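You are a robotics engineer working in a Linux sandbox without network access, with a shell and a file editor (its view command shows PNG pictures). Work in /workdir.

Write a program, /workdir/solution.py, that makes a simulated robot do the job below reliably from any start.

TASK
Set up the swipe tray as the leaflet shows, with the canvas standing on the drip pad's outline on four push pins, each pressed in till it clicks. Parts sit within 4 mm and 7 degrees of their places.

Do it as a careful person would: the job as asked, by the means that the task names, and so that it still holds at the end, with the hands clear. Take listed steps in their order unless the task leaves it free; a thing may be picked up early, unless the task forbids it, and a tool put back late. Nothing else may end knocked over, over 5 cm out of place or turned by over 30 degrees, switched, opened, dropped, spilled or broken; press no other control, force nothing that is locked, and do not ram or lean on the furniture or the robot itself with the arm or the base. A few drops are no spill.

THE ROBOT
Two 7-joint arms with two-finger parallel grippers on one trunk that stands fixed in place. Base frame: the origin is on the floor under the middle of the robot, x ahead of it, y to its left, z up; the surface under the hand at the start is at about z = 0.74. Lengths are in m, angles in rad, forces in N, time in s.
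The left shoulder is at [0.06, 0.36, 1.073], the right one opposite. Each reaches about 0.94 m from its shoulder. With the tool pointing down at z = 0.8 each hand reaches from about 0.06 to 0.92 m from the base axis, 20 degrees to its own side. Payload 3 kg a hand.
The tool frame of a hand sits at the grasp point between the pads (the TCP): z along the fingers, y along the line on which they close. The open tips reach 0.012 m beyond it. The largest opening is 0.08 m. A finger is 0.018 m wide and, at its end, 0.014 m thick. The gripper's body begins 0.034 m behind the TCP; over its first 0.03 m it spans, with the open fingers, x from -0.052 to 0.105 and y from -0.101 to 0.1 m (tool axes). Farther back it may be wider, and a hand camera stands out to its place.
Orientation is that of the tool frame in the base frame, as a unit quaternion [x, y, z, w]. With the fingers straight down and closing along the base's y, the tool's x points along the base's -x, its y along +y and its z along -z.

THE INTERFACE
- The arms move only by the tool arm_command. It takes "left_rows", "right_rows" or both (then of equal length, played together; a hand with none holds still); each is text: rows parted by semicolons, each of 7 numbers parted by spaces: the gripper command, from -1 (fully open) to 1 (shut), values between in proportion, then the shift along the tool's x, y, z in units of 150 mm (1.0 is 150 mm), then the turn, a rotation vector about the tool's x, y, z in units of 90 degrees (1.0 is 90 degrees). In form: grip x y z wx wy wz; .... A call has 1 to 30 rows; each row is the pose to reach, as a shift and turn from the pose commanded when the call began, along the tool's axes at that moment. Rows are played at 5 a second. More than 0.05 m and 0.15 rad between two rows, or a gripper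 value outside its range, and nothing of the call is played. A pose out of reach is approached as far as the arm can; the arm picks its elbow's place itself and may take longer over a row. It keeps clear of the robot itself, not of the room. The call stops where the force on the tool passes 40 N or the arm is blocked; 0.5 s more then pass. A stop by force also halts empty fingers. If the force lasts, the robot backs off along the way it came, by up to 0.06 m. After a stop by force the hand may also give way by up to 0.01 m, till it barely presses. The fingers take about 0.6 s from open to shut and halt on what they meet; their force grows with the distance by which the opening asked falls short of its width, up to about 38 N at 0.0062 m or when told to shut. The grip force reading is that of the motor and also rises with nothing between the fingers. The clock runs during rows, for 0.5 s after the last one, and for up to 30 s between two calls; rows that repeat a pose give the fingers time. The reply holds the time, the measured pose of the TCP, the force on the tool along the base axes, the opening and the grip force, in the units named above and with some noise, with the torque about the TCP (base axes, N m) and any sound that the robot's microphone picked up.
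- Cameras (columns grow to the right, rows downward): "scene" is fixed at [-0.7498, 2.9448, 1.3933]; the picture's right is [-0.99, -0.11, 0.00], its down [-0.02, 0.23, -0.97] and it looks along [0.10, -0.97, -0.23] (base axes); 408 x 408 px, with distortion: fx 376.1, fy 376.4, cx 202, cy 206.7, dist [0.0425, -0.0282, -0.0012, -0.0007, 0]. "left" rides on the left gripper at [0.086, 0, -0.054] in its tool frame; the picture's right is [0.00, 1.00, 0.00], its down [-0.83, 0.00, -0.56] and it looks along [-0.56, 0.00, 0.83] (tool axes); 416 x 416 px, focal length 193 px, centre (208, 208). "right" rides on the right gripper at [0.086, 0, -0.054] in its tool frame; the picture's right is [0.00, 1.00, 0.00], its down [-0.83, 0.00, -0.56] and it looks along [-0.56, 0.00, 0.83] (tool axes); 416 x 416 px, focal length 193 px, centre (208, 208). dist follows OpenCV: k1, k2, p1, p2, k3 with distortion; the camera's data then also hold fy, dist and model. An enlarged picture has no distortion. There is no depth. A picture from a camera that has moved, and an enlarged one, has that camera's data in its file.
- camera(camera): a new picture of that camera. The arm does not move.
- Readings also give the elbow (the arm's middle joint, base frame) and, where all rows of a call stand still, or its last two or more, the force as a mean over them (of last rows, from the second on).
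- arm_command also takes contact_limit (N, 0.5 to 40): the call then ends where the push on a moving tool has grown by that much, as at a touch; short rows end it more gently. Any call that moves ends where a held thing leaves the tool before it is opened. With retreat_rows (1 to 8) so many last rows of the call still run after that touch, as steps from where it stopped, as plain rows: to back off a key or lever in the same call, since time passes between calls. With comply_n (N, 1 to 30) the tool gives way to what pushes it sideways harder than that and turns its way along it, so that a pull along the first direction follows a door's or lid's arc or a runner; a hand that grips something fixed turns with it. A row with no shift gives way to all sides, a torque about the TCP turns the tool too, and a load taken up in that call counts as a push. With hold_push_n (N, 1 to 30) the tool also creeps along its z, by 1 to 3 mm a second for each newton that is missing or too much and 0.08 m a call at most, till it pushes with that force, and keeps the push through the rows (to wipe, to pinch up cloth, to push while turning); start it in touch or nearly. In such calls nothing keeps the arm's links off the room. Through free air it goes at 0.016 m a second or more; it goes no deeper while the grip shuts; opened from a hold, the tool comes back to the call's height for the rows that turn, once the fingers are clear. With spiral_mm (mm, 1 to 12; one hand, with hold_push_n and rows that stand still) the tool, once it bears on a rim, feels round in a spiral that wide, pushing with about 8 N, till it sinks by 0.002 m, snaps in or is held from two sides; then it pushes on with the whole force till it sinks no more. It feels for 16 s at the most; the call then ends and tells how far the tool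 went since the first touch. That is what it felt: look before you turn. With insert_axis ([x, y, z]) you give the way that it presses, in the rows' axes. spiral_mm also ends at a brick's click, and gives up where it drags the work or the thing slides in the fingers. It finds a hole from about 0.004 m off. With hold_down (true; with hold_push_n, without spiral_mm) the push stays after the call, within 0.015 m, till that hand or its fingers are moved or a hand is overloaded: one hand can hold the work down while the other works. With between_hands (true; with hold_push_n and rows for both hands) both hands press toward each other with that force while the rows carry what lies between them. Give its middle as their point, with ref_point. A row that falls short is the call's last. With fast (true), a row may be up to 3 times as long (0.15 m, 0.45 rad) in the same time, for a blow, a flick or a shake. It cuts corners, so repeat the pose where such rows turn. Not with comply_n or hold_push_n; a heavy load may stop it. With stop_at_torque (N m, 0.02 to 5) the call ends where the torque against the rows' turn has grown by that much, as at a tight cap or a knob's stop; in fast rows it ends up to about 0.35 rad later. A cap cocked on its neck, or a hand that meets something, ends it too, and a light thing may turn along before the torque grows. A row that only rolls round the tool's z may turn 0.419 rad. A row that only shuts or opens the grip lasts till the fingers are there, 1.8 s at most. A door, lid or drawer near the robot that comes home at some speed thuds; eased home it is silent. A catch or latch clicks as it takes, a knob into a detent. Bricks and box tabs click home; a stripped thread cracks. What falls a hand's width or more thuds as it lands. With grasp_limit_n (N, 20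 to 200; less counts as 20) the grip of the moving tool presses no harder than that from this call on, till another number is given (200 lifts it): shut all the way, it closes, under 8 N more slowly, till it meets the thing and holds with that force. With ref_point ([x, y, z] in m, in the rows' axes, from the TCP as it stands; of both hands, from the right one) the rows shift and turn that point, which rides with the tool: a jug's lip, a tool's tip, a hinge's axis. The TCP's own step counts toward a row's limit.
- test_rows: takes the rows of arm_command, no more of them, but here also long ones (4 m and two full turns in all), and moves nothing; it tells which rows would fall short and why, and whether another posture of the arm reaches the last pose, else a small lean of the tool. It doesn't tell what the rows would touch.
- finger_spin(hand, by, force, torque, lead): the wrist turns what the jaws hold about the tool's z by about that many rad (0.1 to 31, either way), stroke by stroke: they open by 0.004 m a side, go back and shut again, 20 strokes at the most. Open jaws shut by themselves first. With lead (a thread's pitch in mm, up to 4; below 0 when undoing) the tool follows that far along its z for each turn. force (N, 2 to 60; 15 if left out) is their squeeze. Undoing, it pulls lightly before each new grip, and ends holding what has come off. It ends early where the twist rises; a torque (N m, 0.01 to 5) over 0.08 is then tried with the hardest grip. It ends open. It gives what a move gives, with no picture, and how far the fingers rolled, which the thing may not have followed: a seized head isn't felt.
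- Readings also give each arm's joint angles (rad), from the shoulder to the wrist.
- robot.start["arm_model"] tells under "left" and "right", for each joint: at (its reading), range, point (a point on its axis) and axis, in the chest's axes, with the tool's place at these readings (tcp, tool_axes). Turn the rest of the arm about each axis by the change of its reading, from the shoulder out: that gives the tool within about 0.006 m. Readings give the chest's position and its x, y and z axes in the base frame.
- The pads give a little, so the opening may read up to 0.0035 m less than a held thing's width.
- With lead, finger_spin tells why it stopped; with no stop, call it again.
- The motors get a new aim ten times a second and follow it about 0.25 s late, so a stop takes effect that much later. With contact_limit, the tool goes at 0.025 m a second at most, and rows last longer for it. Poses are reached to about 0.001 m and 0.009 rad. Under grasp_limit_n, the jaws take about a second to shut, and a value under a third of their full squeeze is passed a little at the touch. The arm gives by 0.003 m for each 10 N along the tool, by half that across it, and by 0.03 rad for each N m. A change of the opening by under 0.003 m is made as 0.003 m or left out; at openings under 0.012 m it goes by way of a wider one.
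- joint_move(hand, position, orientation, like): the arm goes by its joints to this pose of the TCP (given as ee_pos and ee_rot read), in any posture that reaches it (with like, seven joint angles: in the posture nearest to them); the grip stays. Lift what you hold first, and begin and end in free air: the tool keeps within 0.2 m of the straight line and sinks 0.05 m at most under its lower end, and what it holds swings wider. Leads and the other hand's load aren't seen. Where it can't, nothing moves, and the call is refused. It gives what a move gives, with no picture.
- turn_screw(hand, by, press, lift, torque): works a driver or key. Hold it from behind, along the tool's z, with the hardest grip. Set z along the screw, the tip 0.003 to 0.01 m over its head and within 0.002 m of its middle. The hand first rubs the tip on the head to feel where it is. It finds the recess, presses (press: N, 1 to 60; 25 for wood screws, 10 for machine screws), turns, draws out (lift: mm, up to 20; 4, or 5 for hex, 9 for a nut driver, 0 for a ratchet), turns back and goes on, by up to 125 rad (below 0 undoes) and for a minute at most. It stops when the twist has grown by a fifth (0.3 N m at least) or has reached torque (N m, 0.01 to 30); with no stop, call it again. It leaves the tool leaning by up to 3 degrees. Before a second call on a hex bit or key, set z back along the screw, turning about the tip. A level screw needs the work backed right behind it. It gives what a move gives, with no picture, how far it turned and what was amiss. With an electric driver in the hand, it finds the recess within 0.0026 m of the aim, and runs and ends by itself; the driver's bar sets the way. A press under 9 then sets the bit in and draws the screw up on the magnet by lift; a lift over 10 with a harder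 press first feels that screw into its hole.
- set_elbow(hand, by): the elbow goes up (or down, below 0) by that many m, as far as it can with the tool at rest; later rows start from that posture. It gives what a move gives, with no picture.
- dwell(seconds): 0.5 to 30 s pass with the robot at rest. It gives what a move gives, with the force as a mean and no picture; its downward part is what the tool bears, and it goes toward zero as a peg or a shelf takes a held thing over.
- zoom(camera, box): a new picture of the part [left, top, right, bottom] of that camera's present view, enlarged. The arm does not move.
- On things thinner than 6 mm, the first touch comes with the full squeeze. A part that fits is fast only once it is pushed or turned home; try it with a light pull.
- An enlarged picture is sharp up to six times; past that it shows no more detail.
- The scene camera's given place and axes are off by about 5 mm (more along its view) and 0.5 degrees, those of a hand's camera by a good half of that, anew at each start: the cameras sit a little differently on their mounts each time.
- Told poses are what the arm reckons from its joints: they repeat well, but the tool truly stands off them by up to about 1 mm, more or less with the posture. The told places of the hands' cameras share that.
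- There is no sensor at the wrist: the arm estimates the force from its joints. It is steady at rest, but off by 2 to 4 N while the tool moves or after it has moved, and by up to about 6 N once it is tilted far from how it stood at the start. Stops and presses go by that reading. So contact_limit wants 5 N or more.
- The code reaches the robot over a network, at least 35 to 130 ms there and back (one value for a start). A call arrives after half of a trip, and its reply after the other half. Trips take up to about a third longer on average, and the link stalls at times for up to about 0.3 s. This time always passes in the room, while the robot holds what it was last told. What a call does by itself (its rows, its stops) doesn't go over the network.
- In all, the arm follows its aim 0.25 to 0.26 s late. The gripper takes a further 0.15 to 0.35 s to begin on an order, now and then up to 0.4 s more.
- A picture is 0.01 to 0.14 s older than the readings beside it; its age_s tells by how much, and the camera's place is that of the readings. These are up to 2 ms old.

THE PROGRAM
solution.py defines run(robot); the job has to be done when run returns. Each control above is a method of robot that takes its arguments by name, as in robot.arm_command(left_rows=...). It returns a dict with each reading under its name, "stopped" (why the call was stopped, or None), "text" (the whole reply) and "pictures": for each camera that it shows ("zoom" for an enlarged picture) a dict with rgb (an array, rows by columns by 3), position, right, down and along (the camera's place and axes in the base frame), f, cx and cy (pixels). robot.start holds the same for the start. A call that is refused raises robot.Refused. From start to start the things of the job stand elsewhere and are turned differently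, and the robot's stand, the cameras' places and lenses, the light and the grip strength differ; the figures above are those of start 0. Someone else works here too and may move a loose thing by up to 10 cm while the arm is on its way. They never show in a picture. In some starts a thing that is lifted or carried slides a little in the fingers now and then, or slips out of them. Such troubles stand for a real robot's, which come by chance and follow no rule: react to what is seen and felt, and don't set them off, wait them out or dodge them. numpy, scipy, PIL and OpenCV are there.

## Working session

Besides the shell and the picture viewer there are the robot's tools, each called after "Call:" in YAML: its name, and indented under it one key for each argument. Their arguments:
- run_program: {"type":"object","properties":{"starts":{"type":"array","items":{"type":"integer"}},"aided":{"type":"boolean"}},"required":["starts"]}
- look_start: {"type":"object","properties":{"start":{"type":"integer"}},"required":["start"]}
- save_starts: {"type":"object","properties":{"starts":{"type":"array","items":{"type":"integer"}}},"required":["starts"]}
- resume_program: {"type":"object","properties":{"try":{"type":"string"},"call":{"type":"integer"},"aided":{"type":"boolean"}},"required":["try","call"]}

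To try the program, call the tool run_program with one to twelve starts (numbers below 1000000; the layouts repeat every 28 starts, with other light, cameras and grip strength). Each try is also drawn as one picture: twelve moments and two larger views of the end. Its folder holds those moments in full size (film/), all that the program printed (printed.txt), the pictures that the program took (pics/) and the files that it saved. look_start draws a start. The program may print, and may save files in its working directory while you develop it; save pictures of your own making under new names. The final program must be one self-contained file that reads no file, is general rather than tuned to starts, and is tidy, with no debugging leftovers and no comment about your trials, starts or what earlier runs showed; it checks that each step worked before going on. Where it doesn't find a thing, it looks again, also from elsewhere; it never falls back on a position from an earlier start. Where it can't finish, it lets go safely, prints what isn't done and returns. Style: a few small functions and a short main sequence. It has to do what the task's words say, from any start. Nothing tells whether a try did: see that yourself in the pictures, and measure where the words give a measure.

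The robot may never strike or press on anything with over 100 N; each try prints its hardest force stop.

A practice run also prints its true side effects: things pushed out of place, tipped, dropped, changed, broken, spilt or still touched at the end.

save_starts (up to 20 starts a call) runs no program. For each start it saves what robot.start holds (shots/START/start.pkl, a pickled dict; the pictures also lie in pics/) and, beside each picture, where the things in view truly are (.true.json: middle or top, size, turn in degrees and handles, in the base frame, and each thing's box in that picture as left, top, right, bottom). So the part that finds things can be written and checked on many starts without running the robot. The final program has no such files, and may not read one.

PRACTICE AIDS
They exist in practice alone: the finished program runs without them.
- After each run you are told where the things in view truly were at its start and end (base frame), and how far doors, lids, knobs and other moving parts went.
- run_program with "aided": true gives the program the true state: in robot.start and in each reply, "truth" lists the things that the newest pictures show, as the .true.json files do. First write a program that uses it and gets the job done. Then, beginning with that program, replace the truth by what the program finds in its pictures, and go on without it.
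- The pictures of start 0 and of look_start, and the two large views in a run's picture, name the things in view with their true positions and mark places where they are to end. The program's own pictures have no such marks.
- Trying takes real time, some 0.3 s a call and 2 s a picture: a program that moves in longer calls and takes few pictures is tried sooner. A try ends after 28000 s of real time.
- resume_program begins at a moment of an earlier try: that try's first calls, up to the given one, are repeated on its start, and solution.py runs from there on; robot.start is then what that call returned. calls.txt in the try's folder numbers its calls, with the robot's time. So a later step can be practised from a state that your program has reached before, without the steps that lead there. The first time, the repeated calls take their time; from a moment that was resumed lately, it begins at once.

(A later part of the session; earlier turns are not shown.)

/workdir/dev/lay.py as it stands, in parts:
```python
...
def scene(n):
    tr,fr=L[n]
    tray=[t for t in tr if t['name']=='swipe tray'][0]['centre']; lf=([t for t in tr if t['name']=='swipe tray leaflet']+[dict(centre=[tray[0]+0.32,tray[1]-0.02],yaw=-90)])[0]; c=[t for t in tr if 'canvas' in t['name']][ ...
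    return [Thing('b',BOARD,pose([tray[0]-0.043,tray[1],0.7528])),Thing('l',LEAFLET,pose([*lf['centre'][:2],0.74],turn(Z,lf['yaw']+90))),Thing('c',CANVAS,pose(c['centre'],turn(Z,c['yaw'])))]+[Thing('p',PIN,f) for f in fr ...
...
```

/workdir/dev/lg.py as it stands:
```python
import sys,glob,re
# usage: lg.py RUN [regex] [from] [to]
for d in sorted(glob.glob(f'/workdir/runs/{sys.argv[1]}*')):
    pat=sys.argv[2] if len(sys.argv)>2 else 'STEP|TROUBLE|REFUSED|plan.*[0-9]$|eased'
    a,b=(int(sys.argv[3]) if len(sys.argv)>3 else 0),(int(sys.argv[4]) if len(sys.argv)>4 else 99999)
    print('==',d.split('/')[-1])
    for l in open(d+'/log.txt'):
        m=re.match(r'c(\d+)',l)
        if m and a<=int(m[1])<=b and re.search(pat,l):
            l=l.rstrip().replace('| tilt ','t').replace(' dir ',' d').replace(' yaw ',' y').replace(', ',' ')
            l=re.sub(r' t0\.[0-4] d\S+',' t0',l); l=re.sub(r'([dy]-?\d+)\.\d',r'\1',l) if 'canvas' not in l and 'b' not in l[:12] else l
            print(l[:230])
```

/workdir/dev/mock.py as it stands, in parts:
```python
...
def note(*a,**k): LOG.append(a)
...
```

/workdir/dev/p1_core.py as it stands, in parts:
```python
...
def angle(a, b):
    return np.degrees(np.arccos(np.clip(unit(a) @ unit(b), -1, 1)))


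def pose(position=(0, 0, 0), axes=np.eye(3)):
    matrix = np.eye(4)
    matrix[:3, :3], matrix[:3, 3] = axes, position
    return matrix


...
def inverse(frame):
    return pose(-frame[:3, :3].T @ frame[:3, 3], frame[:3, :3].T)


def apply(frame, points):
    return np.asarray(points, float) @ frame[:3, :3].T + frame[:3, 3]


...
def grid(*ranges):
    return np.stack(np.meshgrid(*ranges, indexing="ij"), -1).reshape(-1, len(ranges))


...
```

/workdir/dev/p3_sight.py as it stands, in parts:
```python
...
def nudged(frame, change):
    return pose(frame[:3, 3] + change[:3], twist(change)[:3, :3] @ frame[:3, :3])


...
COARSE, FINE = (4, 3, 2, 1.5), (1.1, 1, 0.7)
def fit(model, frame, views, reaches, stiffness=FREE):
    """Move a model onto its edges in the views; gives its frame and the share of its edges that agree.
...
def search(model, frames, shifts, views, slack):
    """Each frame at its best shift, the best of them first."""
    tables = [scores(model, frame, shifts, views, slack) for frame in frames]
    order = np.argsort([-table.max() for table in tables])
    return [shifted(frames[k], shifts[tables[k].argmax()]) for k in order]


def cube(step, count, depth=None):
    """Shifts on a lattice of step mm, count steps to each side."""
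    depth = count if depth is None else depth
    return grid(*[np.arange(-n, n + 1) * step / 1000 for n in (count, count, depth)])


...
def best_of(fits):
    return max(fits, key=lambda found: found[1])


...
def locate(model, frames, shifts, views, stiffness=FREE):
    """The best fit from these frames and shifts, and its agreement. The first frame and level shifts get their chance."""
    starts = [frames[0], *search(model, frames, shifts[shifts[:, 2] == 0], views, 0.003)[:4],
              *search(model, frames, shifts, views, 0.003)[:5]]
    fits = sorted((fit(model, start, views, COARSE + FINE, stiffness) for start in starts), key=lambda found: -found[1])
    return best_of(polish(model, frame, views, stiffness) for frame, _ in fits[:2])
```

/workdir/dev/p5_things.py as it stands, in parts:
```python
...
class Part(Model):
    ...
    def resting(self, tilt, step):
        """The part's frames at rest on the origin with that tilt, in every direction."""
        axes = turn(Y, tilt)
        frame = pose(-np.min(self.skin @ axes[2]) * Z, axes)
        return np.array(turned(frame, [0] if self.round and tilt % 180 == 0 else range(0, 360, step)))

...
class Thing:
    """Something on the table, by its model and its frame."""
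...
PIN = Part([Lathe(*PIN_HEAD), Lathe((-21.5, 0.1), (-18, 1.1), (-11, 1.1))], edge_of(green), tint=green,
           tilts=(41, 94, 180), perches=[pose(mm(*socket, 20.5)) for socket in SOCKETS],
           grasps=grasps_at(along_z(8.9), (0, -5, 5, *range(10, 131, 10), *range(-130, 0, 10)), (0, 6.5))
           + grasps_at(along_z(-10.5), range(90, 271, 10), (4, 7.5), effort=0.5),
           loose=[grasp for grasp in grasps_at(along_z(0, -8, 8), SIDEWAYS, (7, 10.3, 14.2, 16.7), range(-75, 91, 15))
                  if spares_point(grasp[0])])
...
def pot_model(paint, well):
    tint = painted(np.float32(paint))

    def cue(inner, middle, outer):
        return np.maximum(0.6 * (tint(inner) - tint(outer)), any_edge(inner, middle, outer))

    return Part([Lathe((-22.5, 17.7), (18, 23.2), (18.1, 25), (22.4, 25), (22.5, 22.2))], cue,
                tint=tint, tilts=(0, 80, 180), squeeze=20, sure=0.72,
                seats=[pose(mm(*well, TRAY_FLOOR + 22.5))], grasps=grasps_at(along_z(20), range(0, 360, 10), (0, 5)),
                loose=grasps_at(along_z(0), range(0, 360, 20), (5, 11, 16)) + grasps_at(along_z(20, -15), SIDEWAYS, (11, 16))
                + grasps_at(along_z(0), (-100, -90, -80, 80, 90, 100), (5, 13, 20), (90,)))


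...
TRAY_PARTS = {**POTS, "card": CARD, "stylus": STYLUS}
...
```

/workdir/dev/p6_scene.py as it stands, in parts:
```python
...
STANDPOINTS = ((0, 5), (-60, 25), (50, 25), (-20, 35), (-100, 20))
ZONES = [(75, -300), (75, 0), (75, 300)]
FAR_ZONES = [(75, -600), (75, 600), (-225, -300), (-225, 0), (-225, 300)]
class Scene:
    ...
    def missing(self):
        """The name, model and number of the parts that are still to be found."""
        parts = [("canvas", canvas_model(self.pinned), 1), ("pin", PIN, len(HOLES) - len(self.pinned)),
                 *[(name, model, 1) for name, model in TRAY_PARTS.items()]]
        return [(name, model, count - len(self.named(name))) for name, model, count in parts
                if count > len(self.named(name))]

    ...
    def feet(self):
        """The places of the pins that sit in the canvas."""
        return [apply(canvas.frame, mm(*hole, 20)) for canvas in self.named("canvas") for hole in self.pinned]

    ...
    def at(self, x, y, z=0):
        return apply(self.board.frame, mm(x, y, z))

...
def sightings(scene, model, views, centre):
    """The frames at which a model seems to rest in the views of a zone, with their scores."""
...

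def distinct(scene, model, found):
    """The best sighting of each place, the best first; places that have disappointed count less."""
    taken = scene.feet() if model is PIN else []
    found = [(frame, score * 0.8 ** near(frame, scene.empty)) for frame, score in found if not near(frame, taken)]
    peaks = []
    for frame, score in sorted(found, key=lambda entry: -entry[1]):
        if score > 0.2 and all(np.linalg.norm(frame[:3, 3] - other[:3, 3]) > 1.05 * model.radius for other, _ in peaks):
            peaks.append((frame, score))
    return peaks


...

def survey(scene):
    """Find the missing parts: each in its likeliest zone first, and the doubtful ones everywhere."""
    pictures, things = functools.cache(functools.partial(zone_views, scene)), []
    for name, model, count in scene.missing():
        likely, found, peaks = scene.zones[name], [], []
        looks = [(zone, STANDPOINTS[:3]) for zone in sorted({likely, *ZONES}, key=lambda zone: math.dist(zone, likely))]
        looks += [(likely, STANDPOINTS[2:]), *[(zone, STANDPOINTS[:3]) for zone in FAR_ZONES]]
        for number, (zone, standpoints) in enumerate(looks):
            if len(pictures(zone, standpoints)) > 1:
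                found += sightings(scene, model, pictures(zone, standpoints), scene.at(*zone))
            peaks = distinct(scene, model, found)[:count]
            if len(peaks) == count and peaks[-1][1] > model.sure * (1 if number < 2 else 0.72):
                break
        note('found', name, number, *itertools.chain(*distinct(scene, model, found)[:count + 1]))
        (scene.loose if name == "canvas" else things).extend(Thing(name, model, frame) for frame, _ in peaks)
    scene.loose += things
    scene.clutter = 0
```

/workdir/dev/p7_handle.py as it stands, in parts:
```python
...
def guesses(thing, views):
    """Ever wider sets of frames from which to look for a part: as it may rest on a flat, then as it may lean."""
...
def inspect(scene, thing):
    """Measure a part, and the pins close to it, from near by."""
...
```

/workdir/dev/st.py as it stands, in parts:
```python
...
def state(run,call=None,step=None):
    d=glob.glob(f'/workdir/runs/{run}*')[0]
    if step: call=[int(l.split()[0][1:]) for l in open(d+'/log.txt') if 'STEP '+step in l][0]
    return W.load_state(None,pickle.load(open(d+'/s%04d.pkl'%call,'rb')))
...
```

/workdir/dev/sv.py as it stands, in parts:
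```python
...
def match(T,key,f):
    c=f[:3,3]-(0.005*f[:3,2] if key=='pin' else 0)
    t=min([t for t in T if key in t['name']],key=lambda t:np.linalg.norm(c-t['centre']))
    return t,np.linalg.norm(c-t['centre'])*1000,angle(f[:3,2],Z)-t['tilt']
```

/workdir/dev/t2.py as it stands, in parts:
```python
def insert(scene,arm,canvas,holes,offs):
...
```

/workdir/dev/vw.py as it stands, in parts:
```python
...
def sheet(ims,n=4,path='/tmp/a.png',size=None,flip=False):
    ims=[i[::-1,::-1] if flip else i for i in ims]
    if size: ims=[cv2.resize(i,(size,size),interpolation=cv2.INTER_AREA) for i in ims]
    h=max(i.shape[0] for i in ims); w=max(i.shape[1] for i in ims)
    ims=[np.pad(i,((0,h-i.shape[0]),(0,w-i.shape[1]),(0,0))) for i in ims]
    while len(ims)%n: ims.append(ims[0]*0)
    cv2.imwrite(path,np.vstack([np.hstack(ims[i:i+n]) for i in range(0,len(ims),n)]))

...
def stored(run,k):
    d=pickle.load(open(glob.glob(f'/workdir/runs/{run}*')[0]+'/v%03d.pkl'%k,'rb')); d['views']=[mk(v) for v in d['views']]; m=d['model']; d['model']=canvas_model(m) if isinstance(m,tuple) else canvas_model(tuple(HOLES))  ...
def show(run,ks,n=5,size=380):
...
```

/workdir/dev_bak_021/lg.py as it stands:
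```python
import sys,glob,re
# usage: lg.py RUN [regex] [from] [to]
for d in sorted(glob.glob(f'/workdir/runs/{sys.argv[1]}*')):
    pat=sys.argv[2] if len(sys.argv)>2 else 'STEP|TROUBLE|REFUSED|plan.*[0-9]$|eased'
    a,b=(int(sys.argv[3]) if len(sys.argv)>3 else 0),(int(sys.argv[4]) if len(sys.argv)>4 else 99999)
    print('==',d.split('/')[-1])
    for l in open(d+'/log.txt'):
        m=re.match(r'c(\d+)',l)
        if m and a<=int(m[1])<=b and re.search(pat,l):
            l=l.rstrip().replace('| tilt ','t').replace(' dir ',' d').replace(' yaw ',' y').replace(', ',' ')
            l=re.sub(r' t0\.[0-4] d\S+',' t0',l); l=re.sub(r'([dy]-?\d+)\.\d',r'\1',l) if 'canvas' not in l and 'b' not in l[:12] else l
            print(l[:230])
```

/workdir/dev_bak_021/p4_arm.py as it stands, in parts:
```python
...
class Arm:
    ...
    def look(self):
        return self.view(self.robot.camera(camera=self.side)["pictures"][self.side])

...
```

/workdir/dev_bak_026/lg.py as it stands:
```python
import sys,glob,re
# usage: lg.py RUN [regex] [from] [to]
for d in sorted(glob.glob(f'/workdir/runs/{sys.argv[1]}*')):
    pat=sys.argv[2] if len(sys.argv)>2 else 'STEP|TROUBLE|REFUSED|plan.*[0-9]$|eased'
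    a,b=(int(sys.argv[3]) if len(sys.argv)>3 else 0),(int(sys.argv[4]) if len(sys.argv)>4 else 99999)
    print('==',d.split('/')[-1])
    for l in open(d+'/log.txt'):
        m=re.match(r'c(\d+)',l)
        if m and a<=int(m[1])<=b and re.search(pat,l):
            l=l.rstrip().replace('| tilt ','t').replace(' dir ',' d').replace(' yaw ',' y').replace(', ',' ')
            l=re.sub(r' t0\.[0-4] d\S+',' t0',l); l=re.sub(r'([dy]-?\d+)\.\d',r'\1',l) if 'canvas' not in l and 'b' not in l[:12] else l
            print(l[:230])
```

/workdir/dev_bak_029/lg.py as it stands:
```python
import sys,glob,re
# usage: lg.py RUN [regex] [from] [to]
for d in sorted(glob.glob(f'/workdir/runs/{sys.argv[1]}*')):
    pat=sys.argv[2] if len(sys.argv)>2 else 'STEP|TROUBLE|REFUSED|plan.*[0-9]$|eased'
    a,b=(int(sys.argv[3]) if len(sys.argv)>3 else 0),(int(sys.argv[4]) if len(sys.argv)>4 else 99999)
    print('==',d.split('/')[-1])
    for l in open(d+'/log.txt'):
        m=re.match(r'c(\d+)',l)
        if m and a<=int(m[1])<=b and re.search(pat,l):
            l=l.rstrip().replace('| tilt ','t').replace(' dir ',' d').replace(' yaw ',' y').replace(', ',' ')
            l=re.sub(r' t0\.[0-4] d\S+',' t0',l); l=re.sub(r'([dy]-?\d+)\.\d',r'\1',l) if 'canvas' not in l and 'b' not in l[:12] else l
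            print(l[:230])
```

```bash
cd /workdir; python3 dev/lg.py 027_start12 'survey|found|TROUB|SLIP|INJ|inspect white' 740 2000 | cut -c1-200 | head -24; python3 dev/lg.py 027_start15 'survey|found|TROUB|SLIP|INJ|inspect white' 380 2000 | cut -c1-200 | head -40; cat dev/ev.py
```

```text
== 027_start12
c744 inspect white pot [590.2 -344.6 771.0 t0 y-25] 0.7254 [-2.0 -0.2 -0.8] [] ERR [0.2 0.4 0.0] [2.3 0.5 0.8] tilt 0/0.2/0.0 #146
c752 SLIP white pot [636.3 -65.7 800.9 t0.6 d40 y-31] [636.5 -66.2 820.4 t179.6 d-102 y-61]
c752 TROUBLE the white pot has slipped out read:599 < play:616 < play:2002 < carry:759 < deliver:1526 < lay_off:1587 < advance:1607 < install:1617 < put_in:1830 < persist:1986
c766 survey (75 0) [477.1 -84.2 753.1 t0 y0] #149
c773 survey (75 -300) [477.1 -84.2 753.1 t0 y0] #150
c780 survey (75 300) [477.1 -84.2 753.1 t0 y0] #151
c780 found white pot 2 [660.1 -127.3 786.5 t80.0 d160 y160] 0.6946 [408.7 -196.9 774.5 t80.0 d180 y180] 0.6729
c784 inspect white pot [647.2 -123.7 788.5 t13.7 d-22 y-33] 0.7173 [-12.8 3.6 2.0] [] ERR [-0.8 0.3 -0.5] [12.1 -3.3 -2.5] tilt 14/13.7/80.0 #152
c792 INJECTED DROP white pot [642.1 -85.9 803.9 t10.8 d-22 y-21]
c793 TROUBLE injected drop play:2008 < carry:759 < deliver:1526 < lay_off:1587 < advance:1607 < install:1617 < put_in:1830 < persist:1986
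c805 survey (75 0) [477.1 -84.2 753.1 t0 y0] #155
c805 found white pot 0 [660.1 -80.5 786.5 t80.0 d160 y160] 0.7353 [418.9 13.1 815.0 t80.0 d180 y180] 0.6213
c809 inspect white pot [650.9 -76.5 782.3 t75.3 d68 y33] 0.6327 [-9.1 3.9 -4.2] [] ERR [-0.1 0.5 0.3] [9.1 -3.5 4.5] tilt 75/75.3/80.0 #156
c817 INJECTED DROP white pot [502.5 -51.3 835.0 t69.0 d151 y-136]
c818 TROUBLE injected drop play:2008 < carry:759 < deliver:1526 < lay_off:1587 < advance:1607 < install:1617 < put_in:1830 < persist:1986
c830 survey (75 0) [477.1 -84.2 753.1 t0 y0] #159
c837 survey (75 -300) [477.1 -84.2 753.1 t0 y0] #160
c837 found white pot 1 [531.1 -164.5 815.1 t180.0 d0 y180] 0.7406 [498.7 -207.7 774.5 t80.0 d-160 y-160] 0.6724
c837 found copper pot 0 [498.7 -322.9 771.8 t0 y0] 0.9235 [657.1 -344.5 786.5 t80.0 d20 y20] 0.5853
c843 survey (75 -450) [477.1 -84.2 753.1 t0 y0] #161
c843 found teal pot 0 [743.8 -516.1 762.8 t180.0 d0 y180] 0.8053
c849 survey (-50 -300) [477.1 -84.2 753.1 t0 y0] #162
c849 found navy pot 0 [402.5 -366.3 771.8 t0 y0] 0.9196
== 027_start15
c380 INJECTED DROP white pot [738.0 -121.5 801.3 t0.9 d105 y21]
c381 TROUBLE injected drop play:2008 < carry:759 < deliver:1526 < lay_off:1587 < advance:1607 < install:1617 < put_in:1830 < persist:1986
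c395 survey (75 -150) [577.1 -34.5 752.8 t0 y0] #77
c401 survey (75 -300) [577.1 -34.5 752.8 t0 y0] #78
c408 survey (75 0) [577.1 -34.5 752.8 t0 y0] #79
c408 found white pot 2 [511.9 -144.8 774.2 t80.0 d180 y180] 0.6811 [584.2 -154.4 774.2 t80.0 d-40 y-40] 0.6806
c412 inspect white pot [509.6 -146.2 767.4 t68.4 d-179 y-178] 0.3651 [-2.3 -1.4 -6.8] [] ERR [-206.4 -20.2 -12.6] [-204.1 -18.8 -5.8] tilt 52/68.4/80.0 #80
c412 TROUBLE the white pot is not where it was inspect:1371 < install:1614 < put_in:1830 < persist:1986
c423 survey (-50 -150) [577.1 -34.5 752.8 t0 y0] #82
c429 survey (75 -300) [577.1 -34.5 752.8 t0 y0] #83
c436 survey (75 0) [577.1 -34.5 752.8 t0 y0] #84
c436 found white pot 2 [584.2 -154.4 774.2 t80.0 d-40 y-40] 0.6812 [498.5 -127.0 775.3 t0 y0] 0.6379
c440 inspect white pot [551.1 -160.3 796.2 t133.1 d-39 y-143] 0.21 [-33.1 -5.9 22.0] [] ERR [-164.9 -34.3 16.2] [-131.8 -28.4 -5.8] tilt 52/133.1/80.0 #85
c440 TROUBLE the white pot is not where it was inspect:1371 < install:1614 < put_in:1830 < persist:1986
c451 survey (75 -150) [577.1 -34.5 752.8 t0 y0] #87
c457 survey (75 -300) [577.1 -34.5 752.8 t0 y0] #88
c464 survey (75 0) [577.1 -34.5 752.8 t0 y0] #89
c464 found white pot 2 [634.6 -158.0 774.2 t80.0 d100 y100] 0.6558 [559.0 -158.0 774.2 t80.0 d-20 y-20] 0.6462
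c464 found copper pot 0 [620.2 -276.8 771.5 t0 y0] 0.9038 [757.0 -309.2 787.3 t0 y0] 0.6076
c471 survey (75 -450) [577.1 -34.5 752.8 t0 y0] #90
c471 found teal pot 0 [685.2 -423.2 771.5 t0 y0] 0.9559
c477 survey (-50 -300) [577.1 -34.5 752.8 t0 y0] #91
c477 found navy pot 0 [524.0 -295.0 771.5 t0 y0] 0.9103
c477 found umber pot 0 [555.4 -366.8 771.5 t0 y0] 0.7697 [537.4 -323.6 770.4 t80.0 d120 y120] 0.556
c483 survey (-50 -450) [577.1 -34.5 752.8 t0 y0] #92
c483 found yellow pot 0 [495.4 -437.8 771.5 t0 y0] 0.9424 [621.4 -272.2 771.5 t0 y0] 0.4388
c483 found card 0 [767.5 -299.2 787.0 t0 y0] 1.001 [803.1 -316.7 743.1 t88.0 d-100 y-100] 0.2998
c483 found stylus 0 [765.7 -395.2 814.0 t0 y0] 0.6318
c487 inspect white pot [665.0 -154.2 789.3 t71.6 d32 y117] 0.2896 [30.5 3.8 15.0] [] ERR [-51.0 -28.2 9.3] [-81.4 -32.0 -5.8] tilt 52/71.6/80.0 #93
c487 TROUBLE the white pot is not where it was inspect:1371 < install:1614 < put_in:1830 < persist:1986
c499 survey (75 -150) [577.1 -34.5 752.8 t0 y0] #95
c505 survey (75 -300) [577.1 -34.5 752.8 t0 y0] #96
c512 survey (75 0) [577.1 -34.5 752.8 t0 y0] #97
c512 found white pot 2 [605.8 -158.0 774.2 t80.0 d-160 y-160] 0.6507 [562.6 -158.0 774.2 t80.0 d-20 y-20] 0.6299
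c517 inspect white pot [614.0 -148.2 772.7 t160.0 d106 y43] 0.319 [8.2 9.8 -1.6] [] ERR [-102.0 -22.2 -7.3] [-110.2 -32.0 -5.8] tilt 52/160.0/80.0 #98
c517 TROUBLE the white pot is not where it was inspect:1371 < install:1614 < put_in:1830 < persist:1986
c529 survey (75 -150) [577.1 -34.5 752.8 t0 y0] #100
c535 survey (75 -300) [577.1 -34.5 752.8 t0 y0] #101
c542 survey (75 0) [577.1 -34.5 752.8 t0 y0] #102
"""evaluation cases from aided runs"""
from dev.vw import *
import re
def board_of(run):
    for l in open(f'runs/{run}/log.txt'):
        if (m:=re.match(r'c\d+ survey \S+ \[(\S+) (\S+) (\S+) .* yaw (\S+)\]',l)): return pose(mm(*map(float,m.groups()[:3])),turn(Z,float(m[4])))
def cases(pat,what,runs='022'):
    for d in sorted(glob.glob(f'runs/{runs}*')):
        run=os.path.basename(d); B=board_of(run); grip=None
        for l in open(d+'/log.txt'):
            if ' gripped ' in l: grip=l
            m=re.match(r'c(\d+) %s (%s) .*?(\[[^\]|]*\]) .*?ERR (\[.*?\]).* tilt (\d+)/.*#(\d+)'%(what,pat),l)
            if m:
                yield dict(run=run,k=int(m[6]),name=m[2],shift=mm(*eval(m[3])),err=mm(*eval(m[4])),tilt=float(m[5]),board=B,grip=grip,line=l); grip=None
@functools.cache
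def _floor(b): 
    B=np.frombuffer(b).reshape(4,4); return Ground([Thing('b',BOARD,B)],B[2,3]+TABLE/1000,0)
def floor_of(B): return _floor(B.tobytes())
def mid(name,f): return apply(f,[0,0,-0.005*(name=='pin')])
def true_of(c,d): return (d['frame'][:3,3] if c['run']<'023' else mid(c['name'],d['frame']))-c['err']
```

```bash
cd /workdir; python3 - <<'E'
from dev.st import *
ims=[]
for run,k in (('027_start15',79),('027_start12',159)):
    d=stored(run,k); print([ (t['name'],t['centre'],t['tilt']) for t in d['truth'][0] if 'white' in t['name']])
    for v in d['views']: ims.append(cv2.resize(bgr(v),None,fx=1.5,fy=1.5,interpolation=cv2.INTER_CUBIC)[::-1,::-1]); print(v.rgb.shape,v.focal)
sheet(ims,3)
E
```

```text
[('white paint pot', [0.716, -0.126, 0.78], 52)]
(416, 416, 3) 289.2
(416, 416, 3) 289.2
(416, 416, 3) 289.2
[('white paint pot', [0.5, -0.13, 0.816], 79)]
(416, 416, 3) 291.3
(416, 416, 3) 291.3
(416, 416, 3) 291.3
```

View /tmp/a.png

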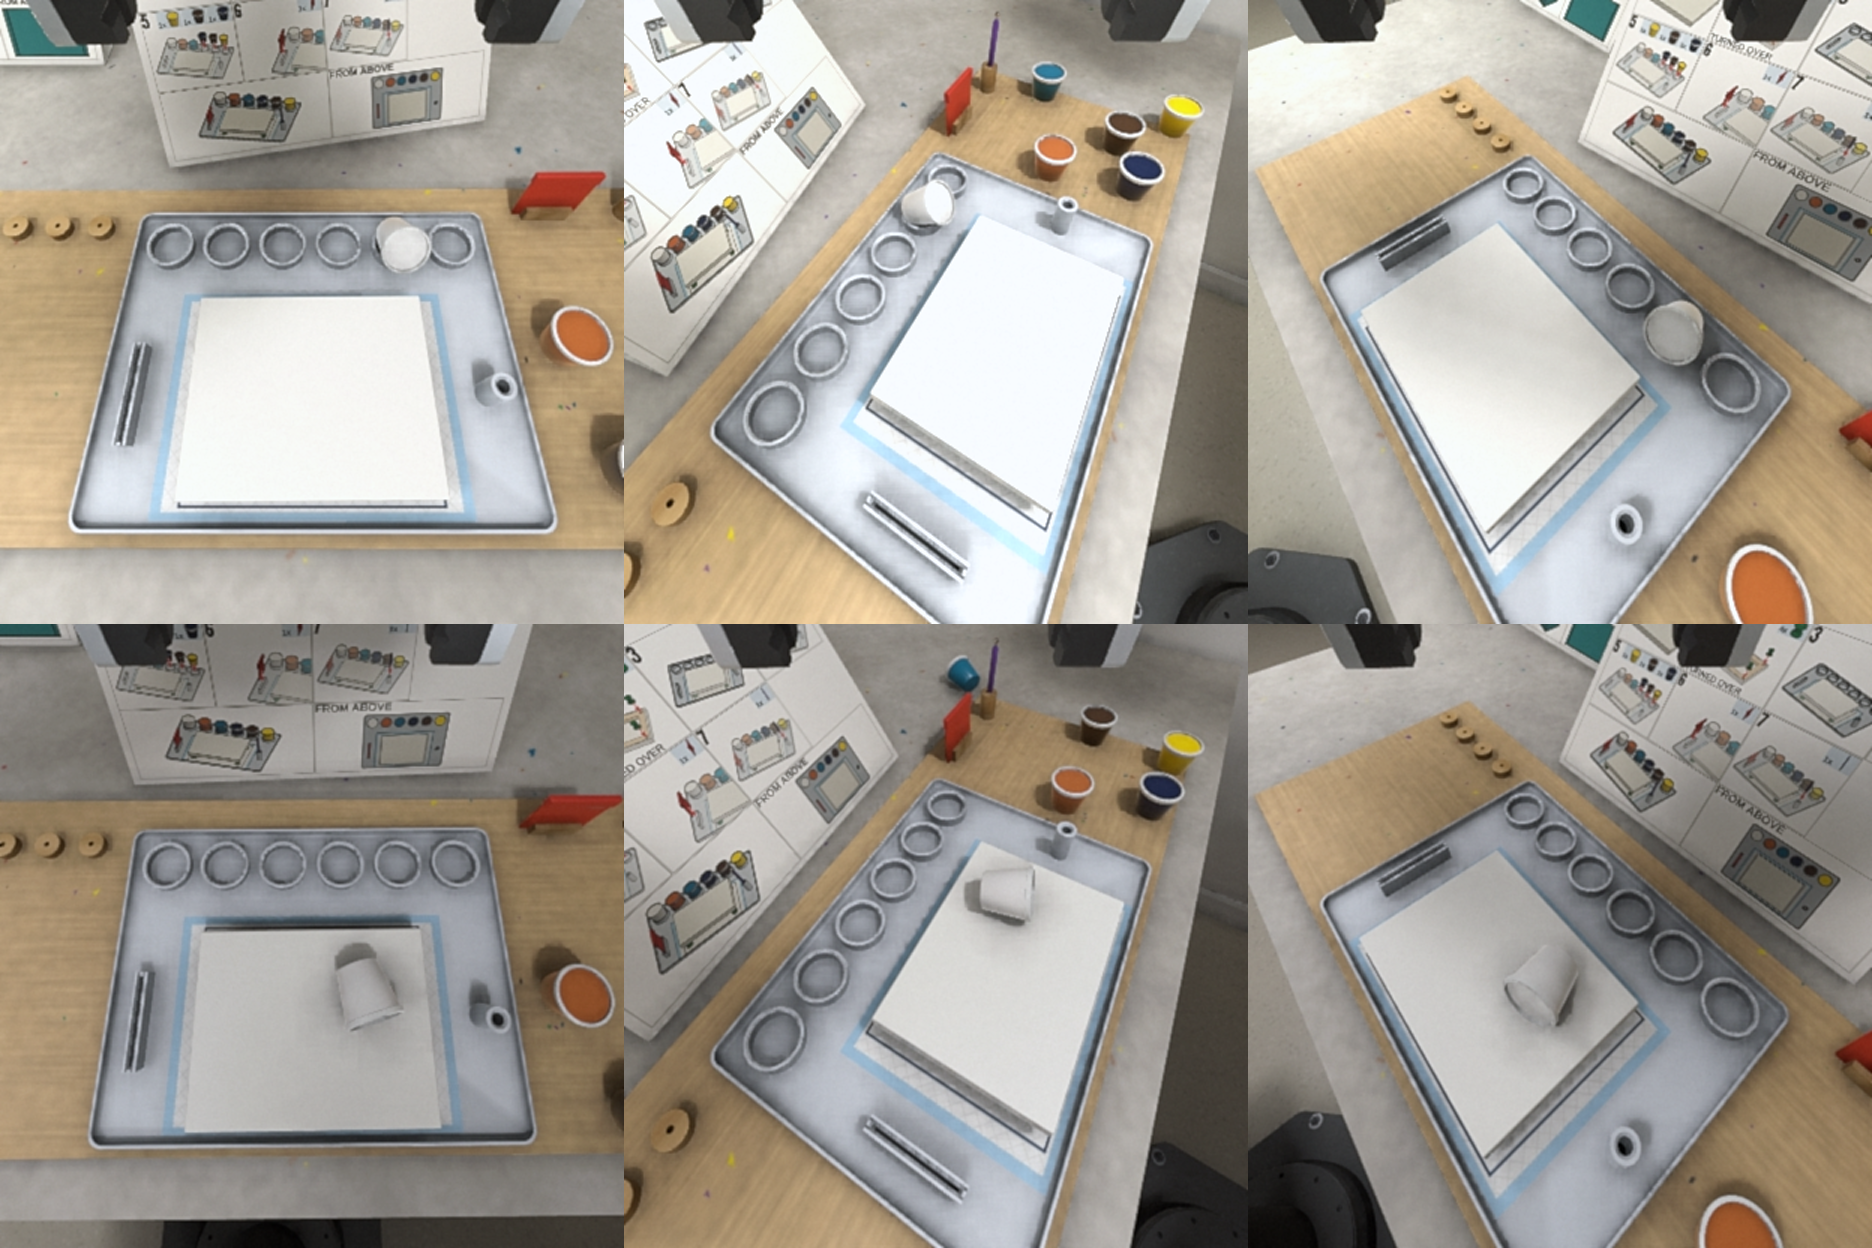

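```bash
cd /workdir; cat > dev/ef.py <<'E'
"""finding dropped parts in stored surveys"""
from dev.st import *
import re, multiprocessing as mp
def groups(pattern,want):
    for d in sorted(glob.glob(f'runs/{pattern}*')):
        run=os.path.basename(d); ids=[]; mishap=False; names=[]
        for l in open(d+'/log.txt'):
            if 'TROUBLE' in l: ids=[]; mishap=True; names=[]
            if (m:=re.match(r'c\d+ survey \((-?\d+), (-?\d+)\).*#(\d+)',l)): ids.append(((int(m[1]),int(m[2])),int(m[3])))
            if (m:=re.match(r'c\d+ found (\w+(?: pot)?) ',l)) and mishap and re.search(want,m[1]): names.append((m[1],list(ids)))
            if (m:=re.match(r'c(\d+) STEP',l)):
                for name,own in names[:1]: yield run,int(m[1]),name,own
                names=[]
def true_place(run,name,ids):
    for zone,k in ids:
        for t in stored(run,k)['truth'][0] or []:
            if name.replace(' pot',' paint pot') in t['name'] and 'holder' not in t['name']: return np.array(t['centre']),t['tilt']
    return None,None
def load_case(run,call,name,ids):
    S=state(run,call); S.empty=[]; c,tilt=true_place(run,name,ids)
    if c is None: return None
    p=apply(inverse(S.board.frame),c)*1000; zone,k=min(ids,key=lambda z:math.dist(z[0],p[:2]))
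    return S,TRAY_PARTS[name],stored(run,k)['views'],S.at(*zone),c,tilt,k,p.round().astype(int).tolist()
E
cat > /tmp/f1.py <<'E'
import sys; sys.path.insert(0,'/workdir')
from dev.ef import *
def one(g):
    r=load_case(*g)
    if not r: return '%s no truth'%(g[:3],)
    S,m,views,centre,c,tilt,k,p=r; t0=time.process_time()
    if TILTS and 'pot' in g[2]: m.attitudes=np.concatenate([m.resting(t,20 if t==80 else 30) for t in TILTS])
    peaks=distinct(S,m,sightings(S,m,views,centre))[:25]; t1=time.process_time()
    d=np.array([np.linalg.norm(f[:3,3]-c) for f,s in peaks]); i=int(d.argmin())
    fits=[best_of(fit(m,st,views,(6,4,3,2,1.5)) for st in [f]+search(m,[pose(f[:3,3],a[:3,:3]) for a in m.attitudes],cube(5,2,1),views,0.003)[:2]) for f,s in peaks[:max(10,i+1)]]
    e=np.array([np.linalg.norm(f[:3,3]-c) for f,a in fits]); A=np.array([a for f,a in fits])
    return '%s #%d %s %s t%d | rank %d d%.0f s%.2f top %.2f | fit true %.2f false %.2f  %.0f+%.0fs'%(g[0],k,g[2],p,tilt,i,d[i]*1000,peaks[i][1],max([s for (f,s),dd in zip(peaks,d) if dd>0.03]+[0]),max([*A[e<0.012],0]),max([*A[e>0.02],0]),t1-t0,time.process_time()-t1)
TILTS=eval(sys.argv[2])
G=list(groups('02[67]',sys.argv[1])); seen=set(); H=[]
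for g in G:
    c,_=true_place(g[0],g[2],g[3]); key=(g[0],g[2],None if c is None else tuple(c.round(2)))
    if key not in seen: seen.add(key); H.append(g)
for o in mp.Pool(2).imap(one,H): print(o,flush=True)
E
time python3 /tmp/f1.py 'pot|card|stylus' '()'
```

```text
026_start1 #34 white pot [-86, -435, 8] t0 | rank 0 d3 s0.94 top 0.61 | fit true 0.84 false 0.59  3+3s
026_start1 #148 umber pot [69, -432, 12] t93 | rank 0 d7 s0.83 top 0.43 | fit true 0.65 false 0.66  2+3s
026_start5 #46 white pot [198, -457, 9] t80 | rank 0 d1 s0.85 top 0.54 | fit true 0.79 false 0.65  8+3s
026_start5 #124 card [190, -265, 34] t3 | rank 0 d1 s0.98 top 0.28 | fit true 0.76 false 0.34  1+1s
026_start6 #101 white pot [127, -270, 18] t0 | rank 0 d3 s0.93 top 0.72 | fit true 0.84 false 0.68  6+3s
026_start6 #136 copper pot [73, -179, 29] t102 | rank 0 d10 s0.83 top 0.38 | fit true 0.70 false 0.75  2+3s
026_start6 #169 card [189, -266, 34] t3 | rank 0 d1 s0.91 top 0.31 | fit true 0.74 false 0.36  1+1s
026_start6 #173 card [190, -312, 34] t1 | rank 0 d1 s0.99 top 0.31 | fit true 0.75 false 0.35  1+1smultiprocessing.pool.RemoteTraceback: 
"""
Traceback (most recent call last):
  File "/tmp/f1.py", line 9, in one
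    d=np.array([np.linalg.norm(f[:3,3]-c) for f,s in peaks]); i=int(d.argmin())
                                                                    ~~~~~~~~^^
ValueError: attempt to get argmin of an empty sequence
"""

The above exception was the direct cause of the following exception:

Traceback (most recent call last):
  File "/tmp/f1.py", line 18, in <module>
    for o in mp.Pool(2).imap(one,H): print(o,flush=True)
             ~~~~~~~~~~~~~~~^^^^^^^
ValueError: attempt to get argmin of an empty sequence

real	0m33.172s
user	0m44.770s
sys	0m0.622s
```

```bash
cd /workdir; sed -i 's/^    d=np.array(\[np.linalg.norm(f\[:3,3\]-c) for f,s in peaks\])/    if not peaks: return "%s none %s"%(g[:3],p)\n&/' /tmp/f1.py; sed -i "s/groups('02\[67\]'/groups(sys.argv[3]/" /tmp/f1.py; time python3 /tmp/f1.py 'pot|card|stylus' '()' 027
```

```text
027_start10 #33 white pot [113, -260, 18] t0 | rank 0 d2 s0.93 top 0.65 | fit true 0.82 false 0.67  9+3s
027_start11 #63 white pot [112, -261, 18] t0 | rank 0 d1 s0.94 top 0.66 | fit true 0.83 false 0.59  9+4s
027_start11 #134 white pot [204, 65, 25] t101 | rank 0 d9 s0.81 top 0.59 | fit true 0.85 false 0.58  12+3s
027_start11 #142 white pot [97, 247, 18] t80 | rank 0 d3 s0.86 top 0.66 | fit true 0.90 false 0.62  13+3s
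027_start11 #151 copper pot [88, -228, 18] t0 | rank 0 d4 s0.92 top 0.35 | fit true 0.59 false 0.66  2+3s
027_start11 #175 yellow pot [-39, -343, 18] t0 | rank 0 d3 s0.96 top 0.00 | fit true 0.56 false 0.00  1+0s
027_start11 #184 card [84, -231, 7] t87 | rank 0 d8 s0.78 top 0.00 | fit true 0.94 false 0.00  1+0s
027_start12 #22 white pot [112, -261, 18] t0 | rank 0 d2 s0.94 top 0.67 | fit true 0.83 false 0.62  6+3s
027_start12 #149 white pot [171, -40, 36] t14 | rank 0 d13 s0.69 top 0.61 | fit true 0.80 false 0.54  9+3s
027_start12 #155 white pot [174, 7, 29] t75 | rank 0 d11 s0.74 top 0.62 | fit true 0.80 false 0.60  9+3s
027_start12 #159 white pot [23, -46, 63] t79 | rank 3 d4 s0.58 top 0.63 | fit true 0.53 false 0.58  9+3s
027_start14 #56 white pot [37, -404, 18] t0 | rank 0 d2 s0.98 top 0.75 | fit true 0.86 false 0.66  10+3s
027_start14 #127 white pot [145, -215, 17] t80 | rank 0 d2 s0.95 top 0.65 | fit true 0.86 false 0.55  9+3s
027_start15 #77 white pot [139, -92, 27] t52 | rank 3 d7 s0.56 top 0.68 | fit true 0.61 false 0.54  9+3s
027_start16 #38 white pot [114, -259, 18] t0 | rank 0 d2 s0.95 top 0.65 | fit true 0.80 false 0.73  6+3s
027_start16 #106 white pot [158, -217, 18] t80 | rank 0 d2 s0.89 top 0.64 | fit true 0.89 false 0.55  8+3s
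real	1m41.050s
user	2m47.550s
sys	0m0.744s
```

```bash
cd /workdir; python3 - <<'E'
from dev.ed import *
sub('p6_scene.py','def survey(scene):',None,'''def borne_out(scene, thing):
    with contextlib.suppress(Trouble):
        return bool(inspect(scene, thing))


def seek(scene, name, model, count, pictures):
    """Look for so many parts of a kind, from their likeliest zone outward. Doubtful sightings get a close look."""
    likely, found, things = scene.zones[name], [], []
    looks = [(zone, STANDPOINTS[:3]) for zone in sorted({likely, *ZONES}, key=lambda zone: math.dist(zone, likely))]
    looks += [(likely, STANDPOINTS[2:]), *[(zone, STANDPOINTS[:3]) for zone in FAR_ZONES]]
    for number, (zone, standpoints) in enumerate(looks):
        if len(pictures(zone, standpoints)) > 1:
            found += sightings(scene, model, pictures(zone, standpoints), scene.at(*zone))
        least = model.sure * (0.85 - 0.05 * number if number > 1 else 1)
        for frame, score in distinct(scene, model, found, things)[:count - len(things) + 3]:
            thing = Thing(name, model, frame)
            if score > least: note('found', name, number, frame, score)
            if score > model.sure or score > least and borne_out(scene, thing):
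                things.append(thing)
            if len(things) == count:
                return things
    return things


def survey(scene):
    """Find the missing parts; the canvas first, as others may lie on it."""
    pictures, things = functools.cache(functools.partial(zone_views, scene)), []
    for name, model, count in scene.missing():
        (scene.loose if name == "canvas" else things).extend(seek(scene, name, model, count, pictures))
    scene.loose += things
    scene.clutter = 0
''')
sub('p6_scene.py','def distinct(','    found = [(frame, score * 0.8','''def distinct(scene, model, found, known):
    """The best sighting of each place that no known part takes, the best first; places that have disappointed count less."""
    taken = [thing.place for thing in known] + scene.feet() * (model is PIN)
''')
rep('p5_things.py','sure=0.72','sure=0.78')
E
sed -i 's/distinct(S,m,sightings(S,m,views,centre))/distinct(S,m,sightings(S,m,views,centre),[])/' /tmp/f1.py
python3 /tmp/f1.py 'white' '(0,45,80,125,180)' 027_start1[25] | cut -c1-130
```

```text
027_start12 #22 white pot [112, -261, 18] t0 | rank 0 d2 s0.94 top 0.68 | fit true 0.83 false 0.62  12+5s
027_start12 #149 white pot [171, -40, 36] t14 | rank 0 d19 s0.79 top 0.60 | fit true 0.80 false 0.54  19+5s
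027_start12 #155 white pot [174, 7, 29] t75 | rank 0 d13 s0.78 top 0.62 | fit true 0.80 false 0.60  18+5s
027_start12 #159 white pot [23, -46, 63] t79 | rank 2 d4 s0.59 top 0.62 | fit true 0.00 false 0.58  18+5s
027_start15 #77 white pot [139, -92, 27] t52 | rank 3 d2 s0.58 top 0.68 | fit true 0.74 false 0.55  21+5s
```

```bash
cd /workdir; python3 dev/lg.py 027_start12 . 40 160 | grep -v -E 'survey|board|plan .* inf' | cut -c1-210
```

```text
== 027_start12
c40 found white pot 0 [588.7 -344.5 771.8 t0 y0] 0.9403 [412.3 -186.1 774.5 t80.0 d180 y180] 0.6575
c40 found copper pot 0 [498.7 -322.9 771.8 t0 y0] 0.9406 [657.1 -358.9 786.5 t80.0 d-40 y-40] 0.5785
c40 found teal pot 0 [747.1 -513.7 762.8 t180.0 d0 y180] 0.7455
c40 found navy pot 0 [405.1 -373.3 771.8 t0 y0] 0.7629 [743.5 -524.5 761.7 t80.0 d100 y100] 0.4504
c40 found umber pot 0 [502.3 -470.5 771.8 t0 y0] 0.9005 [419.5 -387.7 770.7 t80.0 d140 y140] 0.5406
c40 found yellow pot 0 [394.3 -463.3 771.8 t0 y0] 0.9225 [498.7 -322.9 771.8 t0 y0] 0.4388
c40 found card 0 [667.6 -348.8 787.3 t0 y0] 0.9576 [703.2 -370.8 743.4 t88.0 d-110 y-110] 0.3127
c40 found stylus 0 [665.8 -444.8 814.3 t0 y0] 0.623
c40 STEP pin_canvas 1 0 27.2
c45 inspect canvas [472.6 255.5 756.8 t0 y44.0] 0.6817 [-2.6 -4.0 -1.0] [] ERR [-0.4 0.5 -0.2] [2.2 4.5 0.8] tilt 0/0.0/0.0 #9
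c45 plan canvas 0 left 1.757
c49 confirm [472.6 255.3 756.8 t0 y44] 0.5458 [-0.0 -0.1 -0.0] #10
c51 gripped left canvas [546.0 238.6 765.3 t179.7 d48.6 y44.0] [-41.1 -63.1 8.4 t179.7 d-1.0 y0.0] 0.03 0.0246 8
c52 carry 31 [790.9 812.9 770.1 790.8]
c53 INJECTED DROP canvas [483.4 160.8 804.9 t0.5 d-75.3 y56.7]
c54 TROUBLE injected drop play:2008 < carry:759 < deliver:1526 < lay_off:1587 < advance:1607 < install:1617 < lay_canvas:1629 < pin_canvas:1687 < persist:1986
c66 found canvas 0 [486.1 161.5 757.8 t0 y-120.0] 0.4038 [507.9 9.0 761.6 t0 y-150.0] 0.238
c66 STEP pin_canvas 1 1 36.73
c70 inspect canvas [482.3 161.2 772.5 t7.0 d90.2 y-122.7] 0.7083 [-3.8 -0.2 14.8] [] ERR [0.3 0.2 -0.5] [4.1 0.5 -15.2] tilt 7/7.0/0.0 #13
c70 plan canvas 0 left 2.158
c74 confirm [482.5 161.3 772.5 t7.0 d90 y-122] 0.6473 [0.3 0.1 -0.0] #14
c76 gripped left canvas [428.8 195.9 776.9 t173.1 d-89.9 y-122.7] [-0.2 -63.3 8.5 t179.9 d134.2 y0.0] 0.03 0.0248 8
c77 carry 43 [791.5 813.6 770.1 790.8]
c78 INJECTED DROP canvas [517.1 88.9 806.0 t7.8 d82.8 y-151.3]
c79 TROUBLE injected drop play:2008 < carry:759 < deliver:1526 < lay_off:1587 < advance:1607 < install:1617 < lay_canvas:1629 < pin_canvas:1687 < persist:1986
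c91 found canvas 0 [519.1 87.7 760.8 t0 y30.0] 0.4026 [464.6 -43.0 761.6 t0 y180.0] 0.2152
c91 STEP pin_canvas 1 2 46.34
c95 inspect canvas [518.4 91.5 773.2 t10.9 d93.3 y28.7] 0.6302 [-0.7 3.8 12.4] [] ERR [1.4 -0.5 -7.8] [2.1 -4.3 -20.2] tilt 12/10.9/0.0 #17
c95 plan canvas 0 left 3.59
c99 confirm [516.5 92.0 773.2 t10.9 d93 y28] 0.4231 [-1.9 0.5 0.0] #18
c100     arm_command ['stopped in row 4 (left hand): the force on the tool changed by as much']
c100 TROUBLE the left hand was held up reach:772 < pick:1508 < advance:1606 < install:1617 < lay_canvas:1629 < pin_canvas:1687 < persist:1986
c112 found canvas 0 [519.1 98.6 760.8 t0 y30.0] 0.4024 [312.1 -10.3 748.8 t0 y90.0] 0.2349
c118 found pin 0 [612.7 410.3 752.0 t94.0 d-160 y20] 0.8508 [720.7 273.5 752.0 t94.0 d-100 y80] 0.6755 [713.5 323.9 752.0 t94.0 d100 y-80] 0.6508 [677.5 147.5 761.0 t94.0 d20 y-160] 0.6483 [659.5 147.5 778.8 t4
c125 found white pot 0 [592.3 -344.5 771.8 t0 y0] 0.9434 [408.7 -178.9 774.5 t80.0 d180 y180] 0.6658
c125 found copper pot 0 [498.7 -322.9 771.8 t0 y0] 0.9311 [657.1 -351.7 786.5 t80.0 d40 y40] 0.5984
c131 found teal pot 0 [743.8 -516.1 762.8 t180.0 d0 y180] 0.8136
c137 found navy pot 0 [402.5 -366.3 771.8 t0 y0] 0.9333
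c137 found umber pot 0 [506.2 -472.9 771.8 t0 y0] 0.8842 [509.8 -343.3 770.7 t80.0 d120 y120] 0.6136
c143 found yellow pot 0 [392.0 -462.3 771.8 t0 y0] 0.9508 [496.4 -321.9 771.8 t0 y0] 0.4211
c143 found card 0 [667.6 -348.8 787.3 t0 y0] 0.9626 [703.2 -370.8 743.4 t88.0 d-110 y-110] 0.3144
c143 found stylus 0 [665.8 -444.8 814.3 t0 y0] 0.6247
c143 STEP pin_canvas 1 3 73.76
c148 inspect canvas [517.3 91.9 774.0 t10.0 d107.8 y-151.0] 0.5648 [-1.8 -6.7 13.3] [] ERR [0.3 -1.1 -7.0] [2.1 5.6 -20.2] tilt 12/10.0/0.0 #26
c148 plan canvas 0 left 3.493
c152 confirm [517.3 92.7 774.0 t10.0 d106 y-151] 0.5148 [-0.0 0.8 0.0] #27
c153     arm_command ['stopped in row 4 (left hand): the force on the tool changed by as much']
c153 TROUBLE the left hand was held up reach:772 < pick:1508 < advance:1606 < install:1617 < lay_canvas:1629 < pin_canvas:1687 < persist:1986
```

```bash
cd /workdir; python3 - <<'E'
from dev.st import *
show('027_start12',[17,26],n=4,size=400)
d=stored('027_start12',17); print([t for t in d['truth'][0] if 'canvas' in t['name']])
E
```

```text
[{'name': 'small blank canvas', 'centre': [0.517, 0.092, 0.781], 'size': [0.203, 0.152, 0.017], 'yaw': -152.0, 'tilt': 12, 'foot_top_z': [0.749, 0.813]}]
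```

View /tmp/a.png

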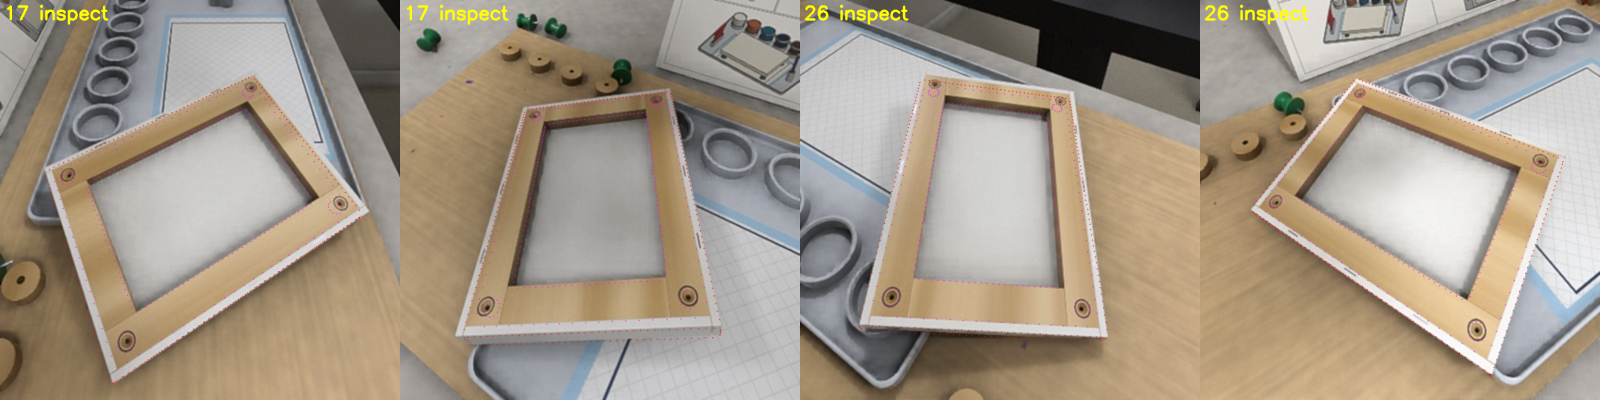

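```bash
cd /workdir; python3 - <<'E'
from dev.st import *
for k in (13,17,26):
    d=stored('027_start12',k); m=d['model']; views=d['views']; found,prior=d['frames']
    c=np.array([t for t in d['truth'][0] if 'canvas' in t['name']][0]['centre'])
    for label,f0 in (('prior',prior),('found',found)):
        t0=time.time(); t=Thing('canvas',m,f0); g=guesses(t,views); next(g)
        f,a=locate(m,next(g),cube(3,5,2),views)
        print(k,label,((f[:3,3]-c)*1000).round(1),'%.1f %.2f'%(angle(f[:3,2],Z),a),'%.0fs'%(time.time()-t0),d['args'][3])
E
```

```text
13 prior [ 0.3  0.2 -0.6] 6.9 0.71 10s 0.7083
13 found [ 0.3  0.2 -0.6] 6.9 0.71 11s 0.7083
17 prior [-0.5  0.2 -0.8] 11.4 0.69 13s 0.6302
17 found [-0.5  0.2 -0.8] 11.4 0.69 12s 0.6302
26 prior [-0.5 -0.5 -4. ] 8.7 0.59 12s 0.5648
26 found [-0.5 -0.5 -4. ] 8.7 0.59 9s 0.5648
```

```bash
cd /workdir; grep -c "def seek" dev/p6_scene.py; grep -c "def drag" dev/p7_handle.py; python3 - <<'E'
from dev.st import *
for k in (17,26):
    d=stored('027_start12',k); m=d['model']; views=d['views']; found,prior=d['frames']
    c=np.array([t for t in d['truth'][0] if 'canvas' in t['name']][0]['centre'])
    def rep(label,f,a): print(k,label,((f[:3,3]-c)*1000).round(1),'%.1f %.2f'%(angle(f[:3,2],Z),a),'%.0fs'%(time.time()-t0),d['args'][3])
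    t0=time.time()
    spins = grid(range(-4, 5), range(-4, 5), range(-1, 2)) * 0.004 / m.radius
    st=search(m,[nudged(found,np.r_[0,0,0,s]) for s in spins],cube(2.5,1,4),views,0.002)[:20]
    rep('fine spins',*locate(m,st,cube(3,2,2),views))
    rep('fine spins direct',*best_of(fit(m,s,views,(2,1.5)+FINE) for s in st[:5]))
    t0=time.time()
    t=Thing('canvas',m,prior); g=guesses(t,views); next(g); st=next(g)
    rep('all 20',*best_of(fit(m,s,views,COARSE+FINE) for s in st))
E
```

```text
2
1
17 fine spins [-0.5  0.2 -0.8] 11.5 0.69 5s 0.6302
17 fine spins direct [ 1.  -0.2 -5.9] 10.8 0.62 6s 0.6302
17 all 20 [ 0.4  0.  -5.1] 10.0 0.61 9s 0.6302
26 fine spins [-0.2  0.  -1.2] 11.7 0.69 4s 0.5648
26 fine spins direct [-0.  -0.3 -3.4] 11.1 0.60 4s 0.5648
26 all 20 [ 0.  -0.3 -3.6] 10.9 0.61 9s 0.5648
```

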